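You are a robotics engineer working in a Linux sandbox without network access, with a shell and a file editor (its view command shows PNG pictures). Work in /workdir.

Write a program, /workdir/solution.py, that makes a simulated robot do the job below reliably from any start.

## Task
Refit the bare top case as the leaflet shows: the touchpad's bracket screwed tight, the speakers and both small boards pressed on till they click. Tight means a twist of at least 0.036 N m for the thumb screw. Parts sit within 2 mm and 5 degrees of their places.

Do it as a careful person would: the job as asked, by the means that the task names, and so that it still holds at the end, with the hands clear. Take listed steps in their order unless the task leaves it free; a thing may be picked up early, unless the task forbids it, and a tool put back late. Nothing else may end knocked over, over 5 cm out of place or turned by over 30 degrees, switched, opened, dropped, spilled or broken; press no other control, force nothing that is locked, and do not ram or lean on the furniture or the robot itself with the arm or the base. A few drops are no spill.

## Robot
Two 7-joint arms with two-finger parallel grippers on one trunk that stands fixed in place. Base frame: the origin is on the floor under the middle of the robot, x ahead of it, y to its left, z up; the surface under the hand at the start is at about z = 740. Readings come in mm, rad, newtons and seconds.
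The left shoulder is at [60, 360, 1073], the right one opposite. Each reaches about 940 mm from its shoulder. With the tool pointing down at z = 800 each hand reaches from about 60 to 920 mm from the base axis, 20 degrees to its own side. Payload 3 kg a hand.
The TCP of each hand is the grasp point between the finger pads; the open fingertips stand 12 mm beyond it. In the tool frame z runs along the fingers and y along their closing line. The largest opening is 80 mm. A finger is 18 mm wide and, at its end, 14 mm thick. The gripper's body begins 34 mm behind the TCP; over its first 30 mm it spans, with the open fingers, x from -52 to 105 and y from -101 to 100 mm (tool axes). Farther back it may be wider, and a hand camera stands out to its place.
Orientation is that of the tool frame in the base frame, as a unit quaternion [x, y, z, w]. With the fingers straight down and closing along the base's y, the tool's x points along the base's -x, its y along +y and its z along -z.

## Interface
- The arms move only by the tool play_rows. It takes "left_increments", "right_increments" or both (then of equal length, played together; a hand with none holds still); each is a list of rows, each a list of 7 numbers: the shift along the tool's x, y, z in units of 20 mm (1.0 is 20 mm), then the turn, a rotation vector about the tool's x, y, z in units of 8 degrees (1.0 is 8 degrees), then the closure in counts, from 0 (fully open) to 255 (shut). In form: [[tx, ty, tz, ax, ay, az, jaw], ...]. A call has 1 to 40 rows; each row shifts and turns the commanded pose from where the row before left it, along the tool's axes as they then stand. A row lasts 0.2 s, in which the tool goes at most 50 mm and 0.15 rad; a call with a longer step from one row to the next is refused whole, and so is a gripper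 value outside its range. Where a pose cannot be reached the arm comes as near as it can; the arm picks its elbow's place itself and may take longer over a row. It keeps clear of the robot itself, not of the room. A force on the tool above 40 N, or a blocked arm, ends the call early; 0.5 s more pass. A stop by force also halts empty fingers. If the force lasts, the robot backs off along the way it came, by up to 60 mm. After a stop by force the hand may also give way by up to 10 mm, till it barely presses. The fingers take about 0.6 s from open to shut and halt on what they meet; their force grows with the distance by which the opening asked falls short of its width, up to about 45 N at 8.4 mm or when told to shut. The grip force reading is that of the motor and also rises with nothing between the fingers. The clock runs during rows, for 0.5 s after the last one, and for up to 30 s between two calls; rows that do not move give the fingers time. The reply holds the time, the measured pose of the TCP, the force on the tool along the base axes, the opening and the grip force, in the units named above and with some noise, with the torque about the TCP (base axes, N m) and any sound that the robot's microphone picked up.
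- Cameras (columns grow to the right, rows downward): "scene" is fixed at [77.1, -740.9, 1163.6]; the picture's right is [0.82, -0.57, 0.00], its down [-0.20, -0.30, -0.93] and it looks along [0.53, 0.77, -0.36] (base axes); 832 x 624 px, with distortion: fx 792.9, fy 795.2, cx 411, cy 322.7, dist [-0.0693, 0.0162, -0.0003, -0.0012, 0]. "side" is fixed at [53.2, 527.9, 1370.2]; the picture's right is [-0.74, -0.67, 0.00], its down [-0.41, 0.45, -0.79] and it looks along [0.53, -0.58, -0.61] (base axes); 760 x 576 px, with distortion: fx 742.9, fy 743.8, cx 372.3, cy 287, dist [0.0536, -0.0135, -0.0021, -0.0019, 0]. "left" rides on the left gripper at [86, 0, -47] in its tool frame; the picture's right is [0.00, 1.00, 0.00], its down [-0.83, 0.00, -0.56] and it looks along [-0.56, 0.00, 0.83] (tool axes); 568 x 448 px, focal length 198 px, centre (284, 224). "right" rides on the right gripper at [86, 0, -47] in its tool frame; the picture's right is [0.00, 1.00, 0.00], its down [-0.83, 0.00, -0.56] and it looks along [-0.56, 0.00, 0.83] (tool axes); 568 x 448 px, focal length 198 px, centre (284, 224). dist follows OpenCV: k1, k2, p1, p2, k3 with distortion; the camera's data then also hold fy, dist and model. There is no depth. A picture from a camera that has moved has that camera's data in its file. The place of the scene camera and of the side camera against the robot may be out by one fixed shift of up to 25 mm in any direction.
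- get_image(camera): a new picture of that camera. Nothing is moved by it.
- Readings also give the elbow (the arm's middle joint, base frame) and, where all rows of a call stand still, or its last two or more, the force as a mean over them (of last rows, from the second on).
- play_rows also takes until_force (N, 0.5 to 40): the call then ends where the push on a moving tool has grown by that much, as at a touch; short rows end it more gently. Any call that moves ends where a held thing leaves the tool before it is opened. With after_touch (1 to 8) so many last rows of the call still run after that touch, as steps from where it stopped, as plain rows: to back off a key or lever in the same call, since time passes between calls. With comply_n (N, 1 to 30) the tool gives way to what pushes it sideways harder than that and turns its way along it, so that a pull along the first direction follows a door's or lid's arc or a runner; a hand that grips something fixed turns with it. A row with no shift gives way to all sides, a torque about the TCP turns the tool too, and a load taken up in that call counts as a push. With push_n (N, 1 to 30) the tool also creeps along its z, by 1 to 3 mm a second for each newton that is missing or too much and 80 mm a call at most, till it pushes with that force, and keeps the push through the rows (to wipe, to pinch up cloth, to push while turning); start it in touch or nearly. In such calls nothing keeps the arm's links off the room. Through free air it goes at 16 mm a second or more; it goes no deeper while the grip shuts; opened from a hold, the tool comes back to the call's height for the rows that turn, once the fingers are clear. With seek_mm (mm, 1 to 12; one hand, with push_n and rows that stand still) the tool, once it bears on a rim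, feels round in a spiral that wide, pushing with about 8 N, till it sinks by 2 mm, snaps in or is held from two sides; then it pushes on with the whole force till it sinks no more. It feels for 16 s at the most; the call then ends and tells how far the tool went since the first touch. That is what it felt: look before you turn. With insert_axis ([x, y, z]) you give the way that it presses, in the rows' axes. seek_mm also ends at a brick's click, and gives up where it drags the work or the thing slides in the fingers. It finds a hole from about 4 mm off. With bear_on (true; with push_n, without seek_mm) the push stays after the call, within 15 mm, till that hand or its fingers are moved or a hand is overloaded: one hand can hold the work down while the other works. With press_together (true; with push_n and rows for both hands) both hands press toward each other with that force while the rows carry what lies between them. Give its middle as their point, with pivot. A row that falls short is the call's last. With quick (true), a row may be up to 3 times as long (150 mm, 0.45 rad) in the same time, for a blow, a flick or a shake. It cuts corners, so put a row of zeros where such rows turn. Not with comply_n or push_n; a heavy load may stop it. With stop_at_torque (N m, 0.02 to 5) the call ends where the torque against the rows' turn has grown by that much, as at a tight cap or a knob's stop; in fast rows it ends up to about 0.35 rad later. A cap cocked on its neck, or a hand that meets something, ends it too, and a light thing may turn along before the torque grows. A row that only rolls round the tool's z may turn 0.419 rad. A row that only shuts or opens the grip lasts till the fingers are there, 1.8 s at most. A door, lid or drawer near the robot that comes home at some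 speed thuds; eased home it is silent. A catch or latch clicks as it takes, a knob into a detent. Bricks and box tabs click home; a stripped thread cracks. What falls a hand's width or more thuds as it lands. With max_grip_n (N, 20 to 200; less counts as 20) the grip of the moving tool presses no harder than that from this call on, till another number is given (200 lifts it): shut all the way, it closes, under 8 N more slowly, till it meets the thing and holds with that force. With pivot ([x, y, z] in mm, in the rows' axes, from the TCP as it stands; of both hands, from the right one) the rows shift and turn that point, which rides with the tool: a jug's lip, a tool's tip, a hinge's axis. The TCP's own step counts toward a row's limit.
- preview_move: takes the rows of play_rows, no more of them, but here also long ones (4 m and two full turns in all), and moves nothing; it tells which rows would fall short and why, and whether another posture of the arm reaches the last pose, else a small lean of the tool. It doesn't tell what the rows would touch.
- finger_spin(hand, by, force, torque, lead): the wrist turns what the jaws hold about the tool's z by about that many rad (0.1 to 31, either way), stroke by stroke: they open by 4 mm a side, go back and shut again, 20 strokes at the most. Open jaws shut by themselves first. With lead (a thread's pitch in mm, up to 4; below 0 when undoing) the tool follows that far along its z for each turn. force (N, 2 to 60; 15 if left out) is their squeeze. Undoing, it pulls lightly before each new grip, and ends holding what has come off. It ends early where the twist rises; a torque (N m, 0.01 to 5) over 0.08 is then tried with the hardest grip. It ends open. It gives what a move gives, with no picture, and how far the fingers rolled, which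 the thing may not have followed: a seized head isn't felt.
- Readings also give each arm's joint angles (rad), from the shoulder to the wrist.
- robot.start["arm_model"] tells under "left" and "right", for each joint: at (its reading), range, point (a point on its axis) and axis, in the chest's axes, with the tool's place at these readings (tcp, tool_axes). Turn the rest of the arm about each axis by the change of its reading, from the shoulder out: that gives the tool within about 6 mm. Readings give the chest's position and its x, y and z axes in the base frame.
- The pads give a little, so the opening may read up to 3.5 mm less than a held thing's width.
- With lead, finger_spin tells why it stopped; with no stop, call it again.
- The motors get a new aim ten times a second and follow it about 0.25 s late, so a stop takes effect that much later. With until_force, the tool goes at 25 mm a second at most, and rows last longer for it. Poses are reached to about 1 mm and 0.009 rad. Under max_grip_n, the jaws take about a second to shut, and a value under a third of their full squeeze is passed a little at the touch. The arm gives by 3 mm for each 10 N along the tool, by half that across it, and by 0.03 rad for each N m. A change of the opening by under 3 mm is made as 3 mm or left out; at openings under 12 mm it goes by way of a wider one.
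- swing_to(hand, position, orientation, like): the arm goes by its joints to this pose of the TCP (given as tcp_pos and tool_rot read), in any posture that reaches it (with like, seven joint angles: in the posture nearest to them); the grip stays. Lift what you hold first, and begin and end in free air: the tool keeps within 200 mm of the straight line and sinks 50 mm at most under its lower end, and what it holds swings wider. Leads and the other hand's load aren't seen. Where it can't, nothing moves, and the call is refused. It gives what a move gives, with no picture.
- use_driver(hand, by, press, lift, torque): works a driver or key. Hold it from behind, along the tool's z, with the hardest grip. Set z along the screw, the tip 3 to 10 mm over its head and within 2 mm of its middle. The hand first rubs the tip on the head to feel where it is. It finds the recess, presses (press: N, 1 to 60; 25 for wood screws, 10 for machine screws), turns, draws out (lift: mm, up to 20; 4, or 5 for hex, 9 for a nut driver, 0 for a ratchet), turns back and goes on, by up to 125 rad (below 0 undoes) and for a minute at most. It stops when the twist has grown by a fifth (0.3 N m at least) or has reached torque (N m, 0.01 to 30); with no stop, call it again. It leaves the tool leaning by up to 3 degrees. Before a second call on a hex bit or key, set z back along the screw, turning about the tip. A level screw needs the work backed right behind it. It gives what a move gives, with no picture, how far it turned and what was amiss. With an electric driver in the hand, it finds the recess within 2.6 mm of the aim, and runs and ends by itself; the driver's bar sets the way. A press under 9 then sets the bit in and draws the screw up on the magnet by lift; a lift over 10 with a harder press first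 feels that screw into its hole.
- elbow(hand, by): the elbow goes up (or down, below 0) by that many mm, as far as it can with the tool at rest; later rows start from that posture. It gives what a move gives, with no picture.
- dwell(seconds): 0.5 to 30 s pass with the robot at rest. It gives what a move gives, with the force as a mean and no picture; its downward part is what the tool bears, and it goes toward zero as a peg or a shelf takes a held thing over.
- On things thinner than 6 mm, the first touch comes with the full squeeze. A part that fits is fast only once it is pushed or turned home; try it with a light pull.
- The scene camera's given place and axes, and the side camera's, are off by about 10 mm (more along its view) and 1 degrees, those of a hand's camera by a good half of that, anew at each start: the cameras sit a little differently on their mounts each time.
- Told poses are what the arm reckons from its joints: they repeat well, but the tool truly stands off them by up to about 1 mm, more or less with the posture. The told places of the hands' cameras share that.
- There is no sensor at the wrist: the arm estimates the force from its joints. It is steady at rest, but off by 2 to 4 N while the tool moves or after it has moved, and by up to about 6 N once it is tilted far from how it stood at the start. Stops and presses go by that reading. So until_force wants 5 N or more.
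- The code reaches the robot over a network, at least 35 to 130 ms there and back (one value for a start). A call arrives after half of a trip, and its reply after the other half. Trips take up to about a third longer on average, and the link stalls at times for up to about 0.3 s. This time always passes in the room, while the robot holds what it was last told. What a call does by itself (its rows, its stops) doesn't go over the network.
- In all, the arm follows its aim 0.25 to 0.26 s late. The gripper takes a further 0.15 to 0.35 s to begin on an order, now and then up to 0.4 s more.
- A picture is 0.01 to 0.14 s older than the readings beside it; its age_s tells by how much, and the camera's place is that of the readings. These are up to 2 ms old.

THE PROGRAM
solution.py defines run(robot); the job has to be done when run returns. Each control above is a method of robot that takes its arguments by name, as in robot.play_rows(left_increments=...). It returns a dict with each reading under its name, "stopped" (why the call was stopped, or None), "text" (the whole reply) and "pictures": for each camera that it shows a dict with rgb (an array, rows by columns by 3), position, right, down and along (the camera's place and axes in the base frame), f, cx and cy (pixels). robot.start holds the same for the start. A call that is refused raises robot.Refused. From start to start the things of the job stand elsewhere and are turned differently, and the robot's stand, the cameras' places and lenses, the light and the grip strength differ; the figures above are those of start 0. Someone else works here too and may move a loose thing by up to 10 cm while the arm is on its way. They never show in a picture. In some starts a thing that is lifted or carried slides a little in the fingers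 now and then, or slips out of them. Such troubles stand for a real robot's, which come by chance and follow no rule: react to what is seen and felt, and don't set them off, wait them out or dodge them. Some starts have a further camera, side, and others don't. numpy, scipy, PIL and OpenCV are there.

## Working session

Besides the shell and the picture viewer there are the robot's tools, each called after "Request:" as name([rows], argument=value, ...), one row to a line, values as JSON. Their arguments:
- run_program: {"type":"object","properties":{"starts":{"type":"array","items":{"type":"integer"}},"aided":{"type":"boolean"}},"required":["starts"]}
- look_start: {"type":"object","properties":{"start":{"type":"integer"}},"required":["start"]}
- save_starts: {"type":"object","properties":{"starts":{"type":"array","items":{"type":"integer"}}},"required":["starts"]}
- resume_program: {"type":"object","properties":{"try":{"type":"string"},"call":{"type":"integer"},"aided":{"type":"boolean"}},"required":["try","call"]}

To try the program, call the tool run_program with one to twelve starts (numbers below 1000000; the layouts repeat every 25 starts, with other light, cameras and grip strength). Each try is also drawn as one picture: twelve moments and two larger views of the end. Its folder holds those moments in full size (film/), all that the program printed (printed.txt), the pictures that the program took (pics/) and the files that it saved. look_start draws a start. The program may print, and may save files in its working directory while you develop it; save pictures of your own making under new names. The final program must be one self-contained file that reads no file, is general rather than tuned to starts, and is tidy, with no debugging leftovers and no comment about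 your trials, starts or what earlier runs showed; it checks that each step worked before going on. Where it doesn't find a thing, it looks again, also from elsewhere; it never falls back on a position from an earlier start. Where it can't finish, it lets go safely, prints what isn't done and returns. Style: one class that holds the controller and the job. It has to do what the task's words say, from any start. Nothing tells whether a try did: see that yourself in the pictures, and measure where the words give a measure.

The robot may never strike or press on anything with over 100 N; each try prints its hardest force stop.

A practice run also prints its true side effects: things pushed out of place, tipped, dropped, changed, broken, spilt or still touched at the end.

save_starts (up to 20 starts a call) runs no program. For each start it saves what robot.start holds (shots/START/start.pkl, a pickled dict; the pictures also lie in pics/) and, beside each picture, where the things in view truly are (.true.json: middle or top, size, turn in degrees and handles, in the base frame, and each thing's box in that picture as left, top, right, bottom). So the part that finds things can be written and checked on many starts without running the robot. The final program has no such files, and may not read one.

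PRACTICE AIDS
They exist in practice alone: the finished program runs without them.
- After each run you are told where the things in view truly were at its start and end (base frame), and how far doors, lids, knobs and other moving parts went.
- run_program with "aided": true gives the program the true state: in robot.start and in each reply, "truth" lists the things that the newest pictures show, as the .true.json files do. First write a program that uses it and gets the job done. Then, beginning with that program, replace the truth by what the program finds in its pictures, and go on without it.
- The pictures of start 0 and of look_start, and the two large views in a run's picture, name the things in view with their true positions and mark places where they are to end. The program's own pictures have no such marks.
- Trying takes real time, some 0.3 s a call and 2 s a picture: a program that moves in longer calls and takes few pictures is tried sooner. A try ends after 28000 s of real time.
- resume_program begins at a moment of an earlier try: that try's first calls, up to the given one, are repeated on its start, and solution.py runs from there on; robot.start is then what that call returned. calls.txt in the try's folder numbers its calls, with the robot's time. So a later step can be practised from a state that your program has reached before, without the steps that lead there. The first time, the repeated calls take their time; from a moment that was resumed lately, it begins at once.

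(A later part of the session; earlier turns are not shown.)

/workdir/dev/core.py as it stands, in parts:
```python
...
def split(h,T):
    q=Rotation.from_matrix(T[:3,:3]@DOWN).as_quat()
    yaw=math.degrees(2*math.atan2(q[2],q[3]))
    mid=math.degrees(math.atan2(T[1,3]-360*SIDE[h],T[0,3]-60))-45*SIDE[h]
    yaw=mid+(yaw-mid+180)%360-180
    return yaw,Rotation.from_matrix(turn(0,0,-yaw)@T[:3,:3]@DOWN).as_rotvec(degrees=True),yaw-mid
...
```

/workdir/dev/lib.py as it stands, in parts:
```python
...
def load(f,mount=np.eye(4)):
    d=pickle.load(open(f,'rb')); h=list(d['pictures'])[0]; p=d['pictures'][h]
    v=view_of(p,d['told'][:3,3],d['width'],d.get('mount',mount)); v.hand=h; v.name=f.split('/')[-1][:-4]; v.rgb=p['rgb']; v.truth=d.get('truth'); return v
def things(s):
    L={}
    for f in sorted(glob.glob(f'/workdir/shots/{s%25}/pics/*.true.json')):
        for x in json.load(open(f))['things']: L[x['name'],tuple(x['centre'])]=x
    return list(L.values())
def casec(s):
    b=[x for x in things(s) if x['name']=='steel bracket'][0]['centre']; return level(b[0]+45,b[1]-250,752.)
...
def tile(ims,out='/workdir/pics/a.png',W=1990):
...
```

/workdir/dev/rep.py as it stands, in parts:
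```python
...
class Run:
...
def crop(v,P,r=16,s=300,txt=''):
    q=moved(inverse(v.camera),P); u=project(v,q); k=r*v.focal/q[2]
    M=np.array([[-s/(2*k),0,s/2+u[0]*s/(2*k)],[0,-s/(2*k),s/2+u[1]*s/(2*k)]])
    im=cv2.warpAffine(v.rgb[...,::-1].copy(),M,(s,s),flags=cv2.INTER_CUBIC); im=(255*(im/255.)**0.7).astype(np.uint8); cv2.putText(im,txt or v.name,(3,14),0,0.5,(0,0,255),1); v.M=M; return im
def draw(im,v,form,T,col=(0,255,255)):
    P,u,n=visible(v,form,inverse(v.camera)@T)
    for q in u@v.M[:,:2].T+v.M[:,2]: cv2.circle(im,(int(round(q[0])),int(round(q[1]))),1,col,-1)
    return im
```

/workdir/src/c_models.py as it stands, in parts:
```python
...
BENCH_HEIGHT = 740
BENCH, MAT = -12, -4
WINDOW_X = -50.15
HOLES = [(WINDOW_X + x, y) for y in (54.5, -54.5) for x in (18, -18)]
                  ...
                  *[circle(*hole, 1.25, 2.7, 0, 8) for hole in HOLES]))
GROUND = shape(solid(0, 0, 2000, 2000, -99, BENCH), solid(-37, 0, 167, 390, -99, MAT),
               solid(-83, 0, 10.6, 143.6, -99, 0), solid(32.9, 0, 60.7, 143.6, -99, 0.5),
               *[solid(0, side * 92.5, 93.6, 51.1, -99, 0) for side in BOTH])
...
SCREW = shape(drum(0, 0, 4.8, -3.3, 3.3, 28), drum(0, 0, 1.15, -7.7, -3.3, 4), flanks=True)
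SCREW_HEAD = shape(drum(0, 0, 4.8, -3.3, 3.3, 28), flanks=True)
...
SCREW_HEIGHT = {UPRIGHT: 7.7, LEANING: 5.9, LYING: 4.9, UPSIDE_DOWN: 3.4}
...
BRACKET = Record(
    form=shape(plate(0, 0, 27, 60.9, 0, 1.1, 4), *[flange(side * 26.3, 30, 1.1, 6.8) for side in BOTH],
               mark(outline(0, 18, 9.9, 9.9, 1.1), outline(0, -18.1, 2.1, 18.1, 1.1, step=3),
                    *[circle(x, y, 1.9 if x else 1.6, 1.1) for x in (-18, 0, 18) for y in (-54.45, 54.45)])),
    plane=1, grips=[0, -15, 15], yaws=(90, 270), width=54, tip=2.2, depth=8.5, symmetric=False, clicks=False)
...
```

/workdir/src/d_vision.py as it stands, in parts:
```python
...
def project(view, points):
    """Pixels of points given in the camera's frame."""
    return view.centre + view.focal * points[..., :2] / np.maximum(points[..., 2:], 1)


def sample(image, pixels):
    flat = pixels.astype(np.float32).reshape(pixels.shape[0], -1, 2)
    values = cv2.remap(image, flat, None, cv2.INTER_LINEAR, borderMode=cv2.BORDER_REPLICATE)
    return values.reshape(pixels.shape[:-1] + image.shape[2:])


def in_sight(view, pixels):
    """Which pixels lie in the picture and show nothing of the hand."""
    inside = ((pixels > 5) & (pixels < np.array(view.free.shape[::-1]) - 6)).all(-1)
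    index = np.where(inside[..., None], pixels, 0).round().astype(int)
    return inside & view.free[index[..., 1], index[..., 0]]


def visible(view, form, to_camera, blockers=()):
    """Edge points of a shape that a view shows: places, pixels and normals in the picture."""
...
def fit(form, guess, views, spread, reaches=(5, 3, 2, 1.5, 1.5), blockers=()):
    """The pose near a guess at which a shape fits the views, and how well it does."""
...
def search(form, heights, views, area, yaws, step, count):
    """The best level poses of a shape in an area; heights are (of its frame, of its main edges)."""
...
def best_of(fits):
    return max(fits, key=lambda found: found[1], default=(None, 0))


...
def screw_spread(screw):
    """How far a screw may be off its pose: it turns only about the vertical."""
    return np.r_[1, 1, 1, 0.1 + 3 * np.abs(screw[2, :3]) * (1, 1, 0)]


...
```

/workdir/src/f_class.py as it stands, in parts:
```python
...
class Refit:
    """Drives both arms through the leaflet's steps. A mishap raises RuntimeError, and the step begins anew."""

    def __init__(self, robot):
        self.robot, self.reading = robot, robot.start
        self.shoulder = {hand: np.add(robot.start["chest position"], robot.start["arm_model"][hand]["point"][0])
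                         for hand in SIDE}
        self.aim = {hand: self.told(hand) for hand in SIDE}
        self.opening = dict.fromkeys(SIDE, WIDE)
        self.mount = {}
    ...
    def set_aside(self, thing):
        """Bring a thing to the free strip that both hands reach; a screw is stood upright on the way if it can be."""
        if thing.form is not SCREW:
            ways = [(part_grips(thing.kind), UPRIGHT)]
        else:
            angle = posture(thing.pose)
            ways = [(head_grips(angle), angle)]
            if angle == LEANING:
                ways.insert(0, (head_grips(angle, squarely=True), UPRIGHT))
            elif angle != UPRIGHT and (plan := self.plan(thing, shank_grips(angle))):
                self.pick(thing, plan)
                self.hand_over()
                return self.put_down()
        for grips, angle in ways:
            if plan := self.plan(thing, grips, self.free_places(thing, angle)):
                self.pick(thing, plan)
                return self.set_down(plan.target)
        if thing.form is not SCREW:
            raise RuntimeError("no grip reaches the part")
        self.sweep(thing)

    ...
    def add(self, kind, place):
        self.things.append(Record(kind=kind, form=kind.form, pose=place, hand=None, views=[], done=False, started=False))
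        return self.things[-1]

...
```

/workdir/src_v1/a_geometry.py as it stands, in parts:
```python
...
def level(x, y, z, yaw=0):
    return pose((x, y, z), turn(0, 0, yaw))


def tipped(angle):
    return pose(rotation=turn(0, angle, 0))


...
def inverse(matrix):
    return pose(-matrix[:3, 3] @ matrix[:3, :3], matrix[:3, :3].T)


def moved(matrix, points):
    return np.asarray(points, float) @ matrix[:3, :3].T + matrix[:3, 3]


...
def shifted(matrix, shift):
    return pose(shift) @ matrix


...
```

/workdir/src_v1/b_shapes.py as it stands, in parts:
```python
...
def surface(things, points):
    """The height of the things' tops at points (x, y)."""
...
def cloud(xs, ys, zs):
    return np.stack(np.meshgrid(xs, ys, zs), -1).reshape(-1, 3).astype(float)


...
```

```bash
cd /workdir; for s in 108; do echo $s; grep -E "persist [a-z]|recognise ->|plan screw|sweep s|hand_over $|survey|(fasten|install) !!" runs/016_start$s/log.txt | grep -v "\[24\]" | sed -e 's/plan screw<[^>]*>/plan/; s/  */ /g; s/recognise ->/see/; s/RuntimeError//' | cut -c1-75 | awk '{printf "%s | ", $0} NR%3==0 {print ""}'; done
```

```text
108
 0.0 persist finding the case f |  0.0 survey  |  73.1 see <-193.3 -303.8 2.3 y-0.0 t0.1>  | 
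 94.5 see <-2.4 114.7 5.6 y-144.1 t46.1>  |  104.7 see <-4.8 113.2 7.9 y-0.0 t0.1>  |  134.4 see <-76.7 150.0 1.0 y83.9 t46.0>  | 
 145.0 see <-114.5 27.0 -0.6 y108.8 t90.0>  |  155.5 see <-114.6 27.4 -2.1 y23.9 t179.9>  |  215.1 see <-107.9 25.1 1.3 y-12.1 t45.9>  | 
 227.0 persist touchpad f |  236.4 see <90.1 184.4 -1.0 y154.0 t5.6>  |  269.4 see <-50.0 0.2 -4.5 y-0.0 t0.1>  | 
 269.4 persist bracket f |  276.1 see <-45.6 249.9 4.0 y-3.0 t0.1>  |  304.8 see <-50.6 -0.4 3.3 y-0.0 t0.1>  | 
 304.8 persist thumb screw 1 f |  316.0 fasten !! ('it is not where it was seen') |  327.2 see <-114.5 27.1 -0.9 y16.3 t179.9>  | 
 338.2 hand_over  |  387.1 see <-173.9 -32.7 4.0 y-0.1 t0.1>  |  513.3 persist thumb screw 2 f | 
 523.3 see <-192.7 -303.4 2.7 y-0.1 t0.1>  |  647.8 persist thumb screw 3 f |  647.8 survey  | 
 728.9 see <-5.3 113.8 8.1 y-0.1 t0.1>  |  750.4 see <76.2 148.7 2.0 y131.9 t46.0>  |  767.3 see <-25.8 60.4 9.5 y36.3 t89.9>  | 
 828.6 see <-75.7 149.4 1.2 y60.0 t46.0>  |  881.1 fasten !! ('it is not where it was seen') |  881.1 survey  | 
 951.8 see <-5.2 114.0 8.1 y-0.1 t0.1>  | 1061.7 see <-82.2 -232.6 0.5 y143.6 t90.0>  | 1085.3 fasten !! ('it is not where it was seen') | 
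1085.3 survey  | 1167.9 see <-5.5 114.0 8.1 y-0.1 t0.1>  | 1211.6 see <-74.5 149.9 1.4 y48.1 t45.9>  | 
1293.5 fasten !! ('it is not where it was seen') | 1293.5 survey  | 1361.4 see <-59.4 -402.3 -7.9 y-88.1 t90.0>  | 
1440.7 see <-258.2 61.1 -8.4 y11.3 t89.9>  | 1470.0 see <-5.3 114.0 7.7 y-0.1 t0.1>  | 1491.4 see <-74.9 152.0 2.1 y59.7 t46.0>  | 
1522.0 fasten !! ('it is not where it was seen') | 1522.0 survey  | 1603.3 see <-5.9 115.2 6.8 y-107.7 t46.0>  | 
1613.8 see <-5.6 114.0 8.1 y-0.1 t0.1>  | 1660.1 see <-59.8 -402.3 -8.3 y85.4 t90.0>  | 1700.9 see <-59.7 -402.2 -7.8 y-91.0 t90.0>  | 
1731.0 see <-1.0 -60.5 6.3 y180.0 t46.1>  | 1769.3 fasten !! ('it is not where it was seen') | 1769.3 survey  | 
1837.0 see <-59.4 -402.3 -7.6 y-92.5 t90.0>  | 1850.0 see <-5.4 114.0 8.0 y-0.1 t0.1>  | 1859.2 see <-5.5 114.0 8.0 y-0.1 t0.1>  | 
1987.7 persist thumb screw 4 f | 2000.5 see <-59.5 -403.4 -7.8 y-88.2 t90.0>  | 2000.5 plan [.] -> None  | 
2000.5 plan [240] [72] -> plan(right c4.2 w9.6 <-175.0 -30.0 0.9 y-90.0 t90 | 2035.8 see <-174.2 -30.7 0.4 y-93.0 t90.0>  | 2035.8 plan [.] -> plan(left c3.2 w2.3 None)  | 
2060.0 hand_over  | 2100.6 see <-176.6 -41.9 0.7 y-94.7 t90.0>  | 2100.6 plan [.] -> plan(left c3.0 w2.3 None)  | 
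2126.4 hand_over  | 2167.4 see <-176.0 -30.4 3.0 y-0.1 t0.1>  | 2184.1 fasten !! ('it has slid in the fingers') | 
2205.9 see <-175.0 -30.3 2.8 y0.0 t0.1>  | 2332.9 persist left speaker f | 2343.0 see <-135.3 299.5 3.5 y-5.9 t0.0>  | 
2375.4 see <-69.0 104.9 0.3 y-0.1 t0.0>  | 2375.4 persist right speaker f | 2387.4 see <-134.8 199.2 4.3 y8.0 t0.1>  | 
2420.3 see <-69.0 -104.6 0.1 y0.1 t0.0>  | 2420.3 persist power button board f | 2426.5 see <-9.6 -213.9 4.4 y0.0 t0.0>  | 
2461.7 see <-31.0 105.1 1.9 y-0.0 t0.0>  | 2461.7 persist port board f | 2469.0 see <-9.7 -304.9 4.5 y0.1 t0.0>  | 
2500.9 see <-31.2 -104.0 2.0 y0.0 t0.1>  | 2500.9 persist support bar f | 2507.3 see <-104.8 -275.0 3.8 y2.0 t2.4>  | 
2536.5 see <45.3 0.1 1.1 y-0.3 t0.1>  | 2536.5 persist clearing the hands f | 
```

```bash
cd /workdir/dev; sed -i 's/solid(-37, 0, 167, 390, -99, MAT)/solid(-35, 0, 170, 390, -99, MAT)/; s/^BENCH, MAT = -12, -4$/BENCH, MAT = -12.5, -4.5/' ../src/c_models.py; cat > ds.py <<'E'
"""dataset of close looks at screw candidates"""
from rep import *
out=[]
P=r'<([-\d.]+) ([-\d.]+) ([-\d.]+) y([-\d.]+) t([-\d.]+)>'
for d in sorted(glob.glob('/workdir/runs/01[56]_*')):
    run=d.split('/')[-1]; R=Run(run); C0=casec(R.start)
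    TS=[(np.array(t['centre'][:2])-C0[:2,3],t['tilt'],t['yaw']) for t in things(R.start) if t['name']=='thumb screw']
    ims=[]; br=False; seen={}; gone=set()
    for i,l in enumerate(R.lines):
        if m:=re.search(r'#(\d+) image',l): ims.append(int(m[1]))
        if 'persist thumb screw 1' in l: br=True
        if run=='016_start115' and l[:6].strip() and float(l[:6])>610: break
        if m:=re.search(r'(pick|sweep) screw'+P,l):
            for k,t in enumerate(TS):
                if np.linalg.norm(t[0]-(float(m[2]),float(m[3])))<6: gone.add(k)
        if m:=re.search(r'recognise screw'+P,l): centre=np.array([float(m[1]),float(m[2])]); vs=ims[-3:]; first=True
        if m:=re.search(r'fit_screw \[\. \. \.\] \[ *([-\d.]+) +([-\d.]+) +([-\d.]+) *\].*-> \['+P+r' ([\d.]+)\]',l):
            f=[float(x) for x in m.groups()]; near=[k for k,t in enumerate(TS) if k not in gone and np.linalg.norm(t[0]-f[3:5])<7]
            out.append(dict(run=run,views=vs,pos=f[:3],found=f[3:8],score=f[8],bracket=br,first=first,off=np.linalg.norm(centre-f[3:5]),truth=TS[near[0]] if near else None,t=float(l[:6]))); first=False
pickle.dump(out,open('ds.pkl','wb'))
print(len(out),sum(o['truth'] is not None for o in out),sum(o['first'] for o in out))
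E
time python ds.py; python - <<'E'
import pickle,collections,numpy as np
D=pickle.load(open('/workdir/dev/ds.pkl','rb'))
P=[o for o in D if o['truth'] is not None and o['off']<20]
print(collections.Counter((o['truth'][1],round(o['found'][4])) for o in P))
print(np.percentile([o['score'] for o in P],[0,2,5,10,25,50]))
N=[o for o in D if o['truth'] is None and o['off']<20]
print(len(N),np.histogram([o['score'] for o in N],np.arange(0,1.2,.1))[0])
E
```

```text
1149 269 637
Counter({(0, 0): 169, (90, 90): 46, (180, 180): 7, (45, 46): 4, (0, 46): 2, (0, 90): 1})
[0.05 0.52 0.55 0.56 0.63 0.8 ]
548 [ 4 28 90 37  5  4 94 90 94 71 31]
real	0m48.497s
user	0m37.503s
sys	0m3.893s
```

```bash
cd /workdir/dev; cat > ns.py <<'E'
from rep import *
def shading(view):
    return np.log(cv2.GaussianBlur(view.image.max(2), (0, 0), 0.6) + 12)

def silhouette(view, to_camera, count=28):
    """Pixels along the outline of a screw's head, and the outward normals there."""
    corners = cv2.convexHull(project(view, moved(to_camera, SCREW_HEAD.edges[:, :3])).astype(np.float32))[:, 0]
    corners = np.vstack([corners, corners[:1]])
    lengths = np.r_[0, np.cumsum(np.linalg.norm(np.diff(corners, axis=0), axis=1))]
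    pixels = np.stack([np.interp(np.arange(count) * lengths[-1] / count, lengths, axis) for axis in corners.T], 1)
    along = np.roll(pixels, -1, 0) - np.roll(pixels, 1, 0)
    return pixels, along[:, ::-1] * (1, -1) / np.linalg.norm(along, axis=1, keepdims=True)

PAR=Record(d=1.3,k=0.3,we=1.0,wp=0.5)
def terms(views, lights, edges, guess, shifts):
    total, count, pol, pc = np.zeros(len(shifts)), 1, np.zeros(len(shifts)), 0
    for view, edge, light in zip(views, edges, lights):
        to_camera = inverse(view.camera)
        _, pixels, normals = visible(view, SCREW, to_camera @ guess)
        if len(pixels):
            slide = (project(view, moved(to_camera, guess[:3, 3] + shifts)) - project(view, moved(to_camera, guess[:3, 3])))[:, None]
            doubled = np.c_[normals[:, 0] ** 2 - normals[:, 1] ** 2, 2 * normals.prod(1)]
            total, count = total + (sample(edge, pixels + slide) * doubled).sum((1, 2)), count + len(pixels)
            pixels, normals = silhouette(view, to_camera @ guess); keep = in_sight(view, pixels)
            step = sample(light, pixels + PAR.d * normals + slide) - sample(light, pixels - PAR.d * normals + slide)
            pol += (np.tanh(step / PAR.k) * keep).sum(1); pc += keep.sum()
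    return total / count, pol / max(pc, 56)

def fit_screw2(views, position, floors, allfits=False):
    shifts, edges, lights = cloud(np.arange(-6, 6.1, 0.6), np.arange(-6, 6.1, 0.6), (-0.5, 0.4)), list(map(edge_picture, views)), list(map(shading, views))
    def best_shift(guess):
        e, p = terms(views, lights, edges, guess, shifts); total = PAR.we * e + PAR.wp * p
        return shifted(guess, shifts[total.argmax()]), total.max()
    fits = []
    for ground in np.unique(surface(floors, position[:2] + shifts[:, :2]).round()):
        for angle, height in SCREW_HEIGHT.items():
            guess, score = best_of(best_shift(level(*position[:2], ground + height, yaw) @ tipped(angle))
                                   for yaw in (range(0, 360, 12) if angle % 180 else [0]))
            found, support = fit(SCREW, guess, views, screw_spread(guess), [1.5] * 3)
            rests = abs(surface(floors, found[:2, 3]) - ground) < 1.5
            e, p = terms(views, lights, edges, found, np.zeros((1, 3))); e0, p0 = terms(views, lights, edges, guess, np.zeros((1, 3)))
            fits.append(dict(pose=found, angle=angle, e=e[0], p=p[0], e0=e0[0], p0=p0[0], s=support, rests=rests, dz=found[2,3]-ground-height))
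    return fits
def labelled():
    D=pickle.load(open('ds.pkl','rb')); P=r'<([-\d.]+) ([-\d.]+) ([-\d.]+) y([-\d.]+) t([-\d.]+)>'; out=[]; seen=set(); logs={}
    for o in D:
        if o['off']>20: continue
        key=(o['run'],o['views'][0],round(o['found'][0]/8),round(o['found'][1]/8))
        if key in seen: continue
        seen.add(key)
        if o['run'] not in logs: logs[o['run']]=[(float(m[1]),*map(float,m.groups()[1:])) for m in re.finditer(r'([\d.]+) +(?:pick|sweep) screw'+P,open(f"/workdir/runs/{o['run']}/log.txt").read())]
        later=[p for p in logs[o['run']] if p[0]>=o['t'] and math.hypot(p[1]-o['found'][0],p[2]-o['found'][1])<4]
        if o['truth'] is not None: o['label']={45:46}.get(o['truth'][1],o['truth'][1]); o['sure']=True
        elif later or o['score']>0.62 and -195<o['found'][0]<-135: o['label']=round(o['found'][4]/2)*2; o['sure']=False
        else: o['label']=None; o['sure']=o['score']<0.55
        if o['run'].startswith('015') and o['label']==0 and not o['sure'] and len(seen)%4: continue
        out.append(o)
    return out
def floors_of(R,o,h):
    C=R.case[h]; return [Record(pose=C,form=GROUND)]+([Record(pose=C@level(WINDOW_X,0,2.9),form=BRACKET.form)] if o['bracket'] else [])
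if __name__=='__main__':
    D=labelled()[int(sys.argv[1])::2]; runs={}
    for o in D:
        R=runs.get(o['run']) or runs.setdefault(o['run'],Run(o['run'])); V=[R.view(n) for n in o['views']]; h=V[0].hand
        o['fits']=fit_screw2(V,np.array(o['pos']),floors_of(R,o,h)); o['C']=R.case[h]
    pickle.dump(D,open(f'ns{sys.argv[1]}.pkl','wb')); print(len(D))
E
export OMP_NUM_THREADS=1; time (python ns.py 0 & python ns.py 1; wait)
cat > ns_ev.py <<'E'
from rep import *
D=pickle.load(open('ns0.pkl','rb'))+pickle.load(open('ns1.pkl','rb'))
def ev(f,name,show=0):
    pos=[];neg=[];wrong=[]
    for o in D:
        b=max(o['fits'],key=f); sc=f(b); o['b']=b
        if o['label'] is None: neg.append((sc,o))
        else:
            pos.append((sc,o))
            if abs(b['angle']-o['label'])>3: wrong.append(o)
    pos.sort(key=lambda x:x[0]); neg.sort(key=lambda x:-x[0])
    print(name,len(pos),len(neg),'pos',np.array([p[0] for p in pos[:8]]),'neg',np.array([p[0] for p in neg[:8]]),'wrong',len(wrong))
    return pos,neg,wrong
if __name__=='__main__':
    ev(lambda b:b['e0']+b['s']/2-.15*(not b['rests']),'old')
    for k in 'eps': ev(lambda b:b[k]-.15*(not b['rests']),k)
    pos,neg,wrong=ev(lambda b:b['p']+b['e']/2+b['s']/4-.15*(not b['rests']),'mix')
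    for sc,o in pos[:6]+neg[:10]+[(0,o) for o in wrong]: b=o['b']; print('%.2f'%sc,o['run'],o['views'],o['label'],o['sure'],(inverse(o['C'])@b['pose'])[:3,3],b['angle'],'e %.2f p %.2f s %.2f'%(b['e'],b['p'],b['s']))
E
python ns_ev.py
```

```text
281
280
old 399 162 pos [0.01 0.04 0.19 0.24 0.33 0.33 0.47 0.47] neg [0.83 0.67 0.62 0.58 0.52 0.47 0.45 0.42] wrong 5
e 399 162 pos [0.01 0.02 0.07 0.11 0.19 0.2  0.23 0.24] neg [0.49 0.35 0.35 0.31 0.31 0.31 0.26 0.26] wrong 29
p 399 162 pos [0.02 0.02 0.29 0.3  0.33 0.34 0.36 0.38] neg [0.98 0.95 0.94 0.91 0.82 0.77 0.74 0.69] wrong 28
s 399 162 pos [0.   0.05 0.26 0.28 0.28 0.33 0.43 0.46] neg [0.75 0.69 0.64 0.61 0.55 0.49 0.48 0.47] wrong 3
mix 399 162 pos [0.02 0.04 0.38 0.41 0.51 0.51 0.55 0.58] neg [1.41 1.3  1.27 1.2  1.1  0.98 0.97 0.94] wrong 10
0.02 016_start124 [179, 181, 183] 90 False [-155.3    90.26    2.05] 46 e 0.01 p 0.02 s 0.00
0.04 016_start116 [157, 159, 161] 0 True [-171.29 -137.13    1.48] 46 e 0.02 p 0.02 s 0.04
0.38 015_start24 [408, 410, 412] 90 False [-179.94  118.33    2.59] 0 e 0.06 p 0.30 s 0.19
0.41 016_start104 [256, 258, 260] 90 True [  98.33 -400.41   -6.68] 90 e 0.11 p 0.29 s 0.28
0.51 015_start2 [32, 34, 36] 0 True [-140.7  -121.04    3.22] 0 e 0.20 p 0.34 s 0.28
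0.51 016_start108 [815, 817, 819] 0 True [ -6.02 112.36   4.84] 180 e 0.18 p 0.33 s 0.38
1.41 015_start24 [210, 212, 214] None False [ -44.69 -122.64    5.4 ] 90 e 0.49 p 0.98 s 0.75
1.30 015_start13 [315, 317, 319] None False [-143.62   22.44    0.07] 90 e 0.35 p 0.95 s 0.69
1.27 015_start13 [351, 353, 355] None False [-143.39   22.59    0.06] 90 e 0.35 p 0.94 s 0.61
1.20 016_start108 [357, 359, 361] None False [-32.69  54.07   6.69] 180 e 0.31 p 0.91 s 0.55
1.10 015_start17 [146, 148, 150] None True [-170.13 -186.24   -0.39] 46 e 0.31 p 0.82 s 0.49
0.98 015_start13 [225, 227, 229] None True [-182.23   93.23    1.09] 46 e 0.26 p 0.74 s 0.45
0.97 015_start3 [97, 99, 101] None True [-142.39   -3.17   -1.02] 180 e 0.17 p 0.77 s 0.44
0.94 016_start110 [273, 275, 277] None False [-210.44 -217.09   -7.34] 90 e 0.31 p 0.62 s 0.64
0.85 015_start13 [174, 176, 178] None True [-168.23  -35.1     1.59] 46 e 0.18 p 0.68 s 0.34
0.84 015_start17 [96, 98, 100] None True [-170.62  -83.18    1.  ] 46 e 0.24 p 0.62 s 0.39
0.00 015_start14 [98, 100, 102] 0 True [ -11.05 -121.41    7.45] 46 e 0.28 p 0.72 s 0.42
0.00 016_start108 [44, 46, 48] 0 True [ -5.85 113.8    6.34] 90 e 0.11 p 0.46 s 0.31
0.00 016_start108 [595, 597, 599] 0 True [ -9.38 111.63   5.89] 46 e 0.21 p 0.39 s 0.36
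0.00 016_start124 [179, 181, 183] 90 False [-155.3    90.26    2.05] 46 e 0.01 p 0.02 s 0.00
0.00 015_start24 [408, 410, 412] 90 False [-179.94  118.33    2.59] 0 e 0.06 p 0.30 s 0.19
0.00 016_start101 [114, 116, 118] 90 True [-67.72  35.58   0.56] 46 e 0.25 p 0.76 s 0.42
0.00 016_start108 [165, 167, 169] 0 True [ -8.51 111.39   4.4 ] 90 e 0.11 p 0.49 s 0.39
0.00 016_start108 [815, 817, 819] 0 True [ -6.02 112.36   4.84] 180 e 0.18 p 0.33 s 0.38
0.00 016_start116 [157, 159, 161] 0 True [-171.29 -137.13    1.48] 46 e 0.02 p 0.02 s 0.04
0.00 016_start122 [44, 46, 48] 180 True [ -32.86 -167.31    0.18] 0 e 0.51 p 0.97 s 0.72
real	2m40.380s
user	5m13.198s
sys	0m1.705s
```

```bash
cd /workdir/dev; cat > t21.py <<'E'
from ns_ev import *
f=lambda b:b['p']+b['e']/2+b['s']/4-.15*(not b['rests'])
ims=[]; runs={}
for a in sys.argv[1:]:
    run,n=a.split(','); R=runs.get(run) or runs.setdefault(run,Run(run))
    o=max([o for o in D if o['run']==run and o['views'][0]==int(n)],key=lambda o:max(map(f,o['fits']))); b=max(o['fits'],key=f)
    print(a,o['label'],[(x['angle'],(inverse(o['C'])@x['pose'])[:3,3].round(1).tolist(),'%.2f %.2f %.2f'%(x['e'],x['p'],x['s'])) for x in sorted(o['fits'],key=f)[::-1][:3]])
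    for n in o['views']:
        v=R.view(n); ims.append(draw(crop(v,b['pose'][:3,3],16,220),v,SCREW,b['pose']))
tile(ims,W=1980)
E
python t21.py 016_start108,44 016_start108,595 016_start108,815 016_start108,165 016_start101,114 016_start122,44 015_start14,98 016_start110,273 015_start2,32 016_start104,256 016_start108,357 015_start17,146
```

```text
016_start108,44 0 [(90, [-5.8, 113.8, 6.3], '0.11 0.46 0.31'), (0, [-4.8, 112.9, 8.6], '0.30 0.30 0.56'), (46, [-4.9, 114.8, 7.3], '0.17 0.32 0.33')]
016_start108,595 0 [(46, [-9.4, 111.6, 5.9], '0.21 0.39 0.36'), (0, [-6.1, 113.2, 8.2], '0.30 0.30 0.51'), (90, [-9.1, 111.8, 5.3], '0.12 0.44 0.32')]
016_start108,815 0 [(180, [-6.0, 112.4, 4.8], '0.18 0.33 0.38'), (46, [-5.0, 112.2, 6.2], '0.14 0.36 0.29'), (90, [-6.5, 112.5, 5.8], '0.13 0.31 0.33')]
016_start108,165 0 [(90, [-8.5, 111.4, 4.4], '0.11 0.49 0.39'), (46, [-7.7, 111.4, 6.2], '0.18 0.41 0.36'), (0, [-4.9, 113.2, 8.1], '0.31 0.29 0.56')]
016_start101,114 90 [(46, [-67.7, 35.6, 0.6], '0.25 0.76 0.42'), (90, [-68.1, 35.4, 0.3], '0.22 0.79 0.36'), (0, [-64.6, 34.4, 2.6], '0.16 0.67 0.43')]
016_start122,44 180 [(0, [-32.9, -167.3, 0.2], '0.51 0.97 0.72'), (180, [-32.9, -167.3, -0.3], '0.46 0.98 0.74'), (46, [-32.9, -167.3, 0.5], '0.30 0.92 0.51')]
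015_start14,98 0 [(46, [-11.0, -121.4, 7.5], '0.28 0.72 0.42'), (0, [-11.3, -121.2, 8.4], '0.36 0.63 0.51'), (90, [-12.2, -121.2, 6.7], '0.24 0.68 0.38')]
016_start110,273 None [(90, [-210.4, -217.1, -7.3], '0.31 0.62 0.64'), (46, [-210.1, -217.3, -6.7], '0.18 0.68 0.48'), (0, [-209.4, -216.7, -6.8], '0.18 0.67 0.37')]
015_start2,32 0 [(0, [-140.7, -121.0, 3.2], '0.20 0.34 0.28'), (46, [-140.3, -120.6, 2.6], '0.17 0.33 0.20'), (180, [-139.6, -120.1, 0.5], '0.15 0.33 0.21')]
016_start104,256 90 [(90, [98.3, -400.4, -6.7], '0.11 0.29 0.28'), (46, [98.1, -400.0, -7.2], '0.09 0.29 0.25'), (180, [97.7, -399.1, -9.1], '0.04 0.25 0.16')]
016_start108,357 None [(180, [-32.7, 54.1, 6.7], '0.31 0.91 0.55'), (0, [-32.7, 54.1, 6.7], '0.40 0.91 0.64'), (46, [-33.2, 54.5, 8.4], '0.22 0.80 0.33')]
015_start17,146 None [(46, [-170.1, -186.2, -0.4], '0.31 0.82 0.49'), (180, [-170.2, -186.5, -2.2], '0.23 0.75 0.39'), (0, [-168.8, -186.2, 1.8], '0.20 0.66 0.33')]
```

View /workdir/pics/a.png

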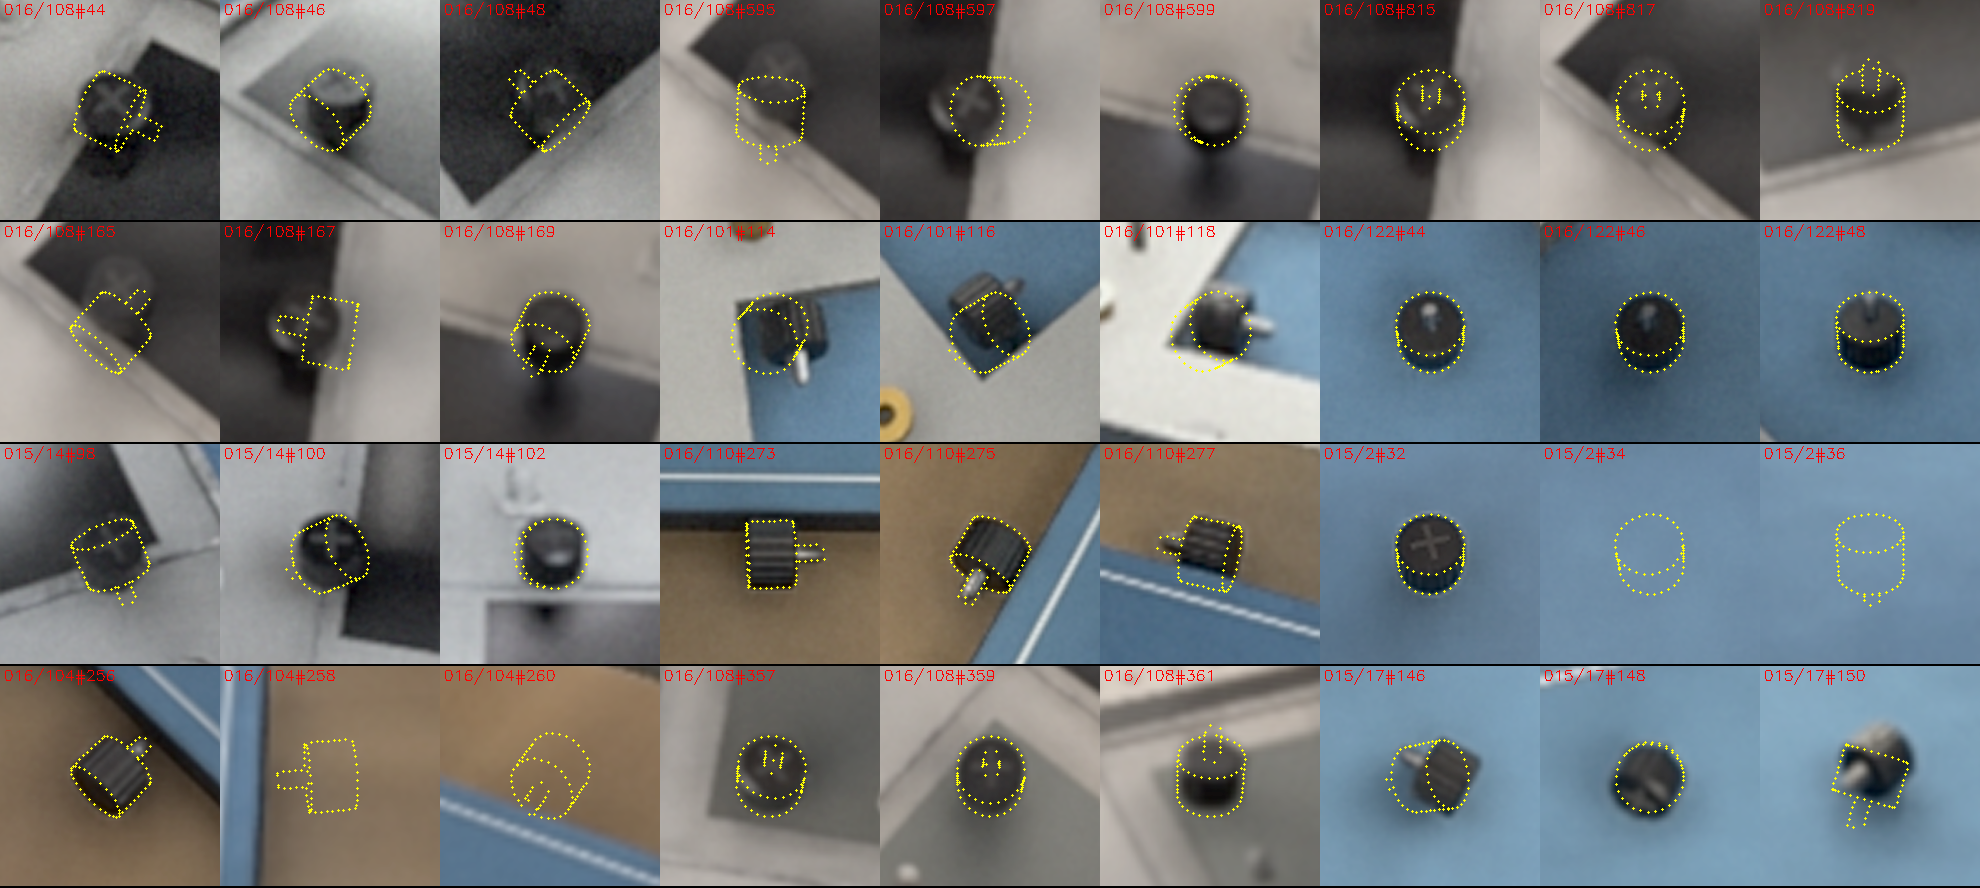

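```bash
cd /workdir/dev; python - <<'E'
s=open('ns.py').read()
a=s.index('PAR=Record'); b=s.index('def labelled')
s=s[:a]+'''
def terms(views, lights, edges, guess, shifts, floors, dark=False):
    total, count, D = np.zeros(len(shifts)), 1, []
    for view, edge, light in zip(views, edges, lights):
        to_camera = inverse(view.camera)
        _, pixels, normals = visible(view, SCREW, to_camera @ guess, floors)
        if len(pixels):
            slide = (project(view, moved(to_camera, guess[:3, 3] + shifts)) - project(view, moved(to_camera, guess[:3, 3])))[:, None]
            doubled = np.c_[normals[:, 0] ** 2 - normals[:, 1] ** 2, 2 * normals.prod(1)]
            total, count = total + (sample(edge, pixels + slide) * doubled).sum((1, 2)), count + len(pixels)
            if dark:
                p, n = silhouette(view, to_camera @ guess); c = p.mean(0)
                inner = sample(light, np.stack([c + k * (p - c) for k in (0.3, 0.55, 0.8)]))
                D.append(np.median(light[view.free]) - np.percentile(inner, 65))
    return total / count, count, D

def fit_screw2(views, position, floors, allfits=False):
    shifts, edges, lights = cloud(np.arange(-6, 6.1, 0.6), np.arange(-6, 6.1, 0.6), (-0.4, 0.4)), list(map(edge_picture, views)), list(map(shading, views))
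    def best_shift(guess, shifts, blockers):
        total = terms(views, lights, edges, guess, shifts, blockers)[0]
        return shifted(guess, shifts[total.argmax()]), total.max()
    fits = []
    for ground in np.unique(surface(floors, position[:2] + shifts[:, :2]).round()):
        for angle, height in SCREW_HEIGHT.items():
            guess, score = best_of(best_shift(level(*position[:2], ground + height, yaw) @ tipped(angle), shifts, ())
                                   for yaw in (range(0, 360, 12) if angle % 180 else [0]))
            found, support = fit(SCREW, guess, views, screw_spread(guess), [1.5] * 3, floors)
            rests = abs(surface(floors, found[:2, 3]) - ground) < 1.5
            e, n, D = terms(views, lights, edges, found, np.zeros((1, 3)), floors, True)
            fits.append(dict(pose=found, angle=angle, e=e[0], e0=score, n=n, D=D, p=min(D or [0]), s=support, rests=rests, dz=found[2,3]-ground-height))
    return fits
'''+s[b:]
s=s.replace("        out.append(o)\n    return out","        if o['label'] is None and (o['run'].startswith('015') and o['t']>130 or any(math.hypot(o['found'][0]-x,o['found'][1]-y)<9 for x,y in HOLES) and o['bracket']): continue\n        if o['label'] is not None and o['score']<0.4: continue\n        out.append(o)\n    return out")
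open('ns.py','w').write(s)
E
export OMP_NUM_THREADS=1; (python ns.py 0 & python ns.py 1; wait); python - <<'E'
from ns_ev import *
R=lambda b:-.15*(not b['rests'])-.1*max(0,abs(b['dz'])-1.2)
ev(lambda b:b['e0']+b['s']/2+R(b),'old')
for k in 'es': ev(lambda b:b[k]+R(b),k)
ev(lambda b:b['e']+b['s']+R(b),'e+s')
pos,neg,wrong=ev(lambda b:b['e']+b['s']/2+R(b),'mix')
for sc,o in pos[:8]+neg[:8]+[(0,o) for o in wrong]: b=o['b']; print('%.2f'%sc,o['run'],o['views'],o['label'],o['sure'],(inverse(o['C'])@b['pose'])[:3,3],b['angle'],'e %.2f s %.2f n %d'%(b['e'],b['s'],b['n']),np.array(b['D']))
print('dark pos',np.percentile([o['b']['p'] for _,o in pos],[0,1,5,25,50]),'neg',np.percentile([o['b']['p'] for _,o in neg],[25,50,75,90,100]))
for a in (0,46,90,180): print(a,np.percentile([o['b']['dz'] for _,o in pos if o['b']['angle']==a],[0,10,50,90,100]))
m=sorted((sc-max(x['e']+x['s']/2+R(x) for x in o['fits'] if x['angle']!=o['b']['angle']),o['b']['angle']) for sc,o in pos); print([(round(a,2),b) for a,b in m[:14]])
E
```

```text
259
260
old 393 126 pos [0.49 0.49 0.49 0.49 0.5  0.51 0.53 0.53] neg [0.6  0.39 0.39 0.39 0.38 0.37 0.36 0.35] wrong 2
e 393 126 pos [0.22 0.24 0.25 0.26 0.26 0.26 0.27 0.27] neg [0.44 0.36 0.34 0.21 0.21 0.2  0.2  0.2 ] wrong 13
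s 393 126 pos [0.46 0.46 0.51 0.51 0.51 0.52 0.53 0.53] neg [0.7  0.66 0.52 0.47 0.43 0.42 0.4  0.4 ] wrong 1
e+s 393 126 pos [0.72 0.72 0.74 0.78 0.8  0.81 0.81 0.81] neg [1.17 1.12 1.06 0.64 0.64 0.62 0.59 0.59] wrong 1
mix 393 126 pos [0.48 0.49 0.49 0.52 0.52 0.53 0.55 0.55] neg [0.78 0.76 0.71 0.42 0.41 0.4  0.4  0.38] wrong 2
0.48 016_start108 [815, 817, 819] 0 True [ -6.03 113.18   8.41] 0 e 0.22 s 0.51 n 177 [1.22 1.11 0.85]
0.49 016_start101 [114, 116, 118] 90 True [-67.08  35.66   0.81] 46 e 0.27 s 0.46 n 165 [1.2  1.35 0.9 ]
0.49 015_start14 [44, 46, 48] 0 True [ -7.13 -69.17   8.7 ] 0 e 0.26 s 0.46 n 174 [1.1  1.39 1.31]
0.52 016_start108 [326, 328, 330] 90 True [ -59.93 -403.28   -8.23] 90 e 0.26 s 0.53 n 191 [0.82 0.97 1.47]
0.52 016_start101 [56, 58, 60] 90 True [-64.53  34.75   0.74] 90 e 0.25 s 0.55 n 189 [1.09 0.99 0.73]
0.53 016_start101 [68, 70, 72] 90 True [-64.33  34.93   1.11] 90 e 0.24 s 0.57 n 194 [1.02 0.95 0.66]
0.55 016_start108 [595, 597, 599] 0 True [ -6.12 113.23   8.16] 0 e 0.30 s 0.51 n 173 [1.09 1.2  0.93]
0.55 016_start108 [628, 630, 632] 0 True [ -6.3  113.19   7.97] 0 e 0.30 s 0.51 n 171 [1.28 1.15 1.07]
0.78 016_start124 [444, 446, 448] None True [-201.3   158.21   -8.73] 90 e 0.61 s 0.68 n 31 [-0.15 -0.21 -0.03]
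0.76 016_start124 [414, 416, 418] None True [-110.51  385.42   -8.59] 90 e 0.51 s 0.83 n 31 [-0.22 -0.11 -0.29]
0.71 016_start110 [273, 275, 277] None False [-210.43 -217.09   -7.33] 90 e 0.36 s 0.70 n 175 [1.03 1.13 1.06]
0.42 016_start116 [264, 266, 268] None True [ -97.9  -127.91   -0.64] 90 e 0.21 s 0.43 n 159 [0.82 0.8  0.99]
0.41 016_start110 [304, 306, 308] None True [-79.18 147.36   1.41] 46 e 0.20 s 0.42 n 155 [0.73 0.82 0.54]
0.40 016_start108 [695, 697, 699] None True [-79.17 146.65  -0.68] 90 e 0.21 s 0.38 n 149 [0.53 0.75 0.65]
0.40 016_start108 [559, 561, 563] None True [-79.9  146.76   0.65] 46 e 0.20 s 0.39 n 146 [0.56 0.72 0.67]
0.38 016_start124 [426, 428, 430] None True [-84.12 386.02  -7.81] 90 e 0.27 s 0.52 n 62 [-0.09 -0.24 -0.01]
0.00 016_start116 [38, 40, 42] 0 True [ 147.49 -293.1    -6.22] 46 e 0.48 s 0.63 n 137 [0.78 0.67 0.93]
0.00 016_start101 [114, 116, 118] 90 True [-67.08  35.66   0.81] 46 e 0.27 s 0.46 n 165 [1.2  1.35 0.9 ]
dark pos [-0.58 -0.22  0.1   0.68  0.96] neg [-0.1   0.09  0.54  0.67  1.23]
0 [-1.17 -0.35  0.29  0.78  1.27]
46 [-0.23  0.37  0.58  0.69  0.77]
90 [-0.93 -0.3   0.18  0.77  1.37]
180 [-0.55 -0.38  0.08  0.53  0.92]
[(np.float64(0.01), 46), (np.float64(0.01), 0), (np.float64(0.02), 90), (np.float64(0.03), 90), (np.float64(0.03), 90), (np.float64(0.04), 90), (np.float64(0.04), 90), (np.float64(0.05), 90), (np.float64(0.05), 90), (np.float64(0.05), 90), (np.float64(0.06), 90), (np.float64(0.06), 90), (np.float64(0.06), 90), (np.float64(0.06), 90)]
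```

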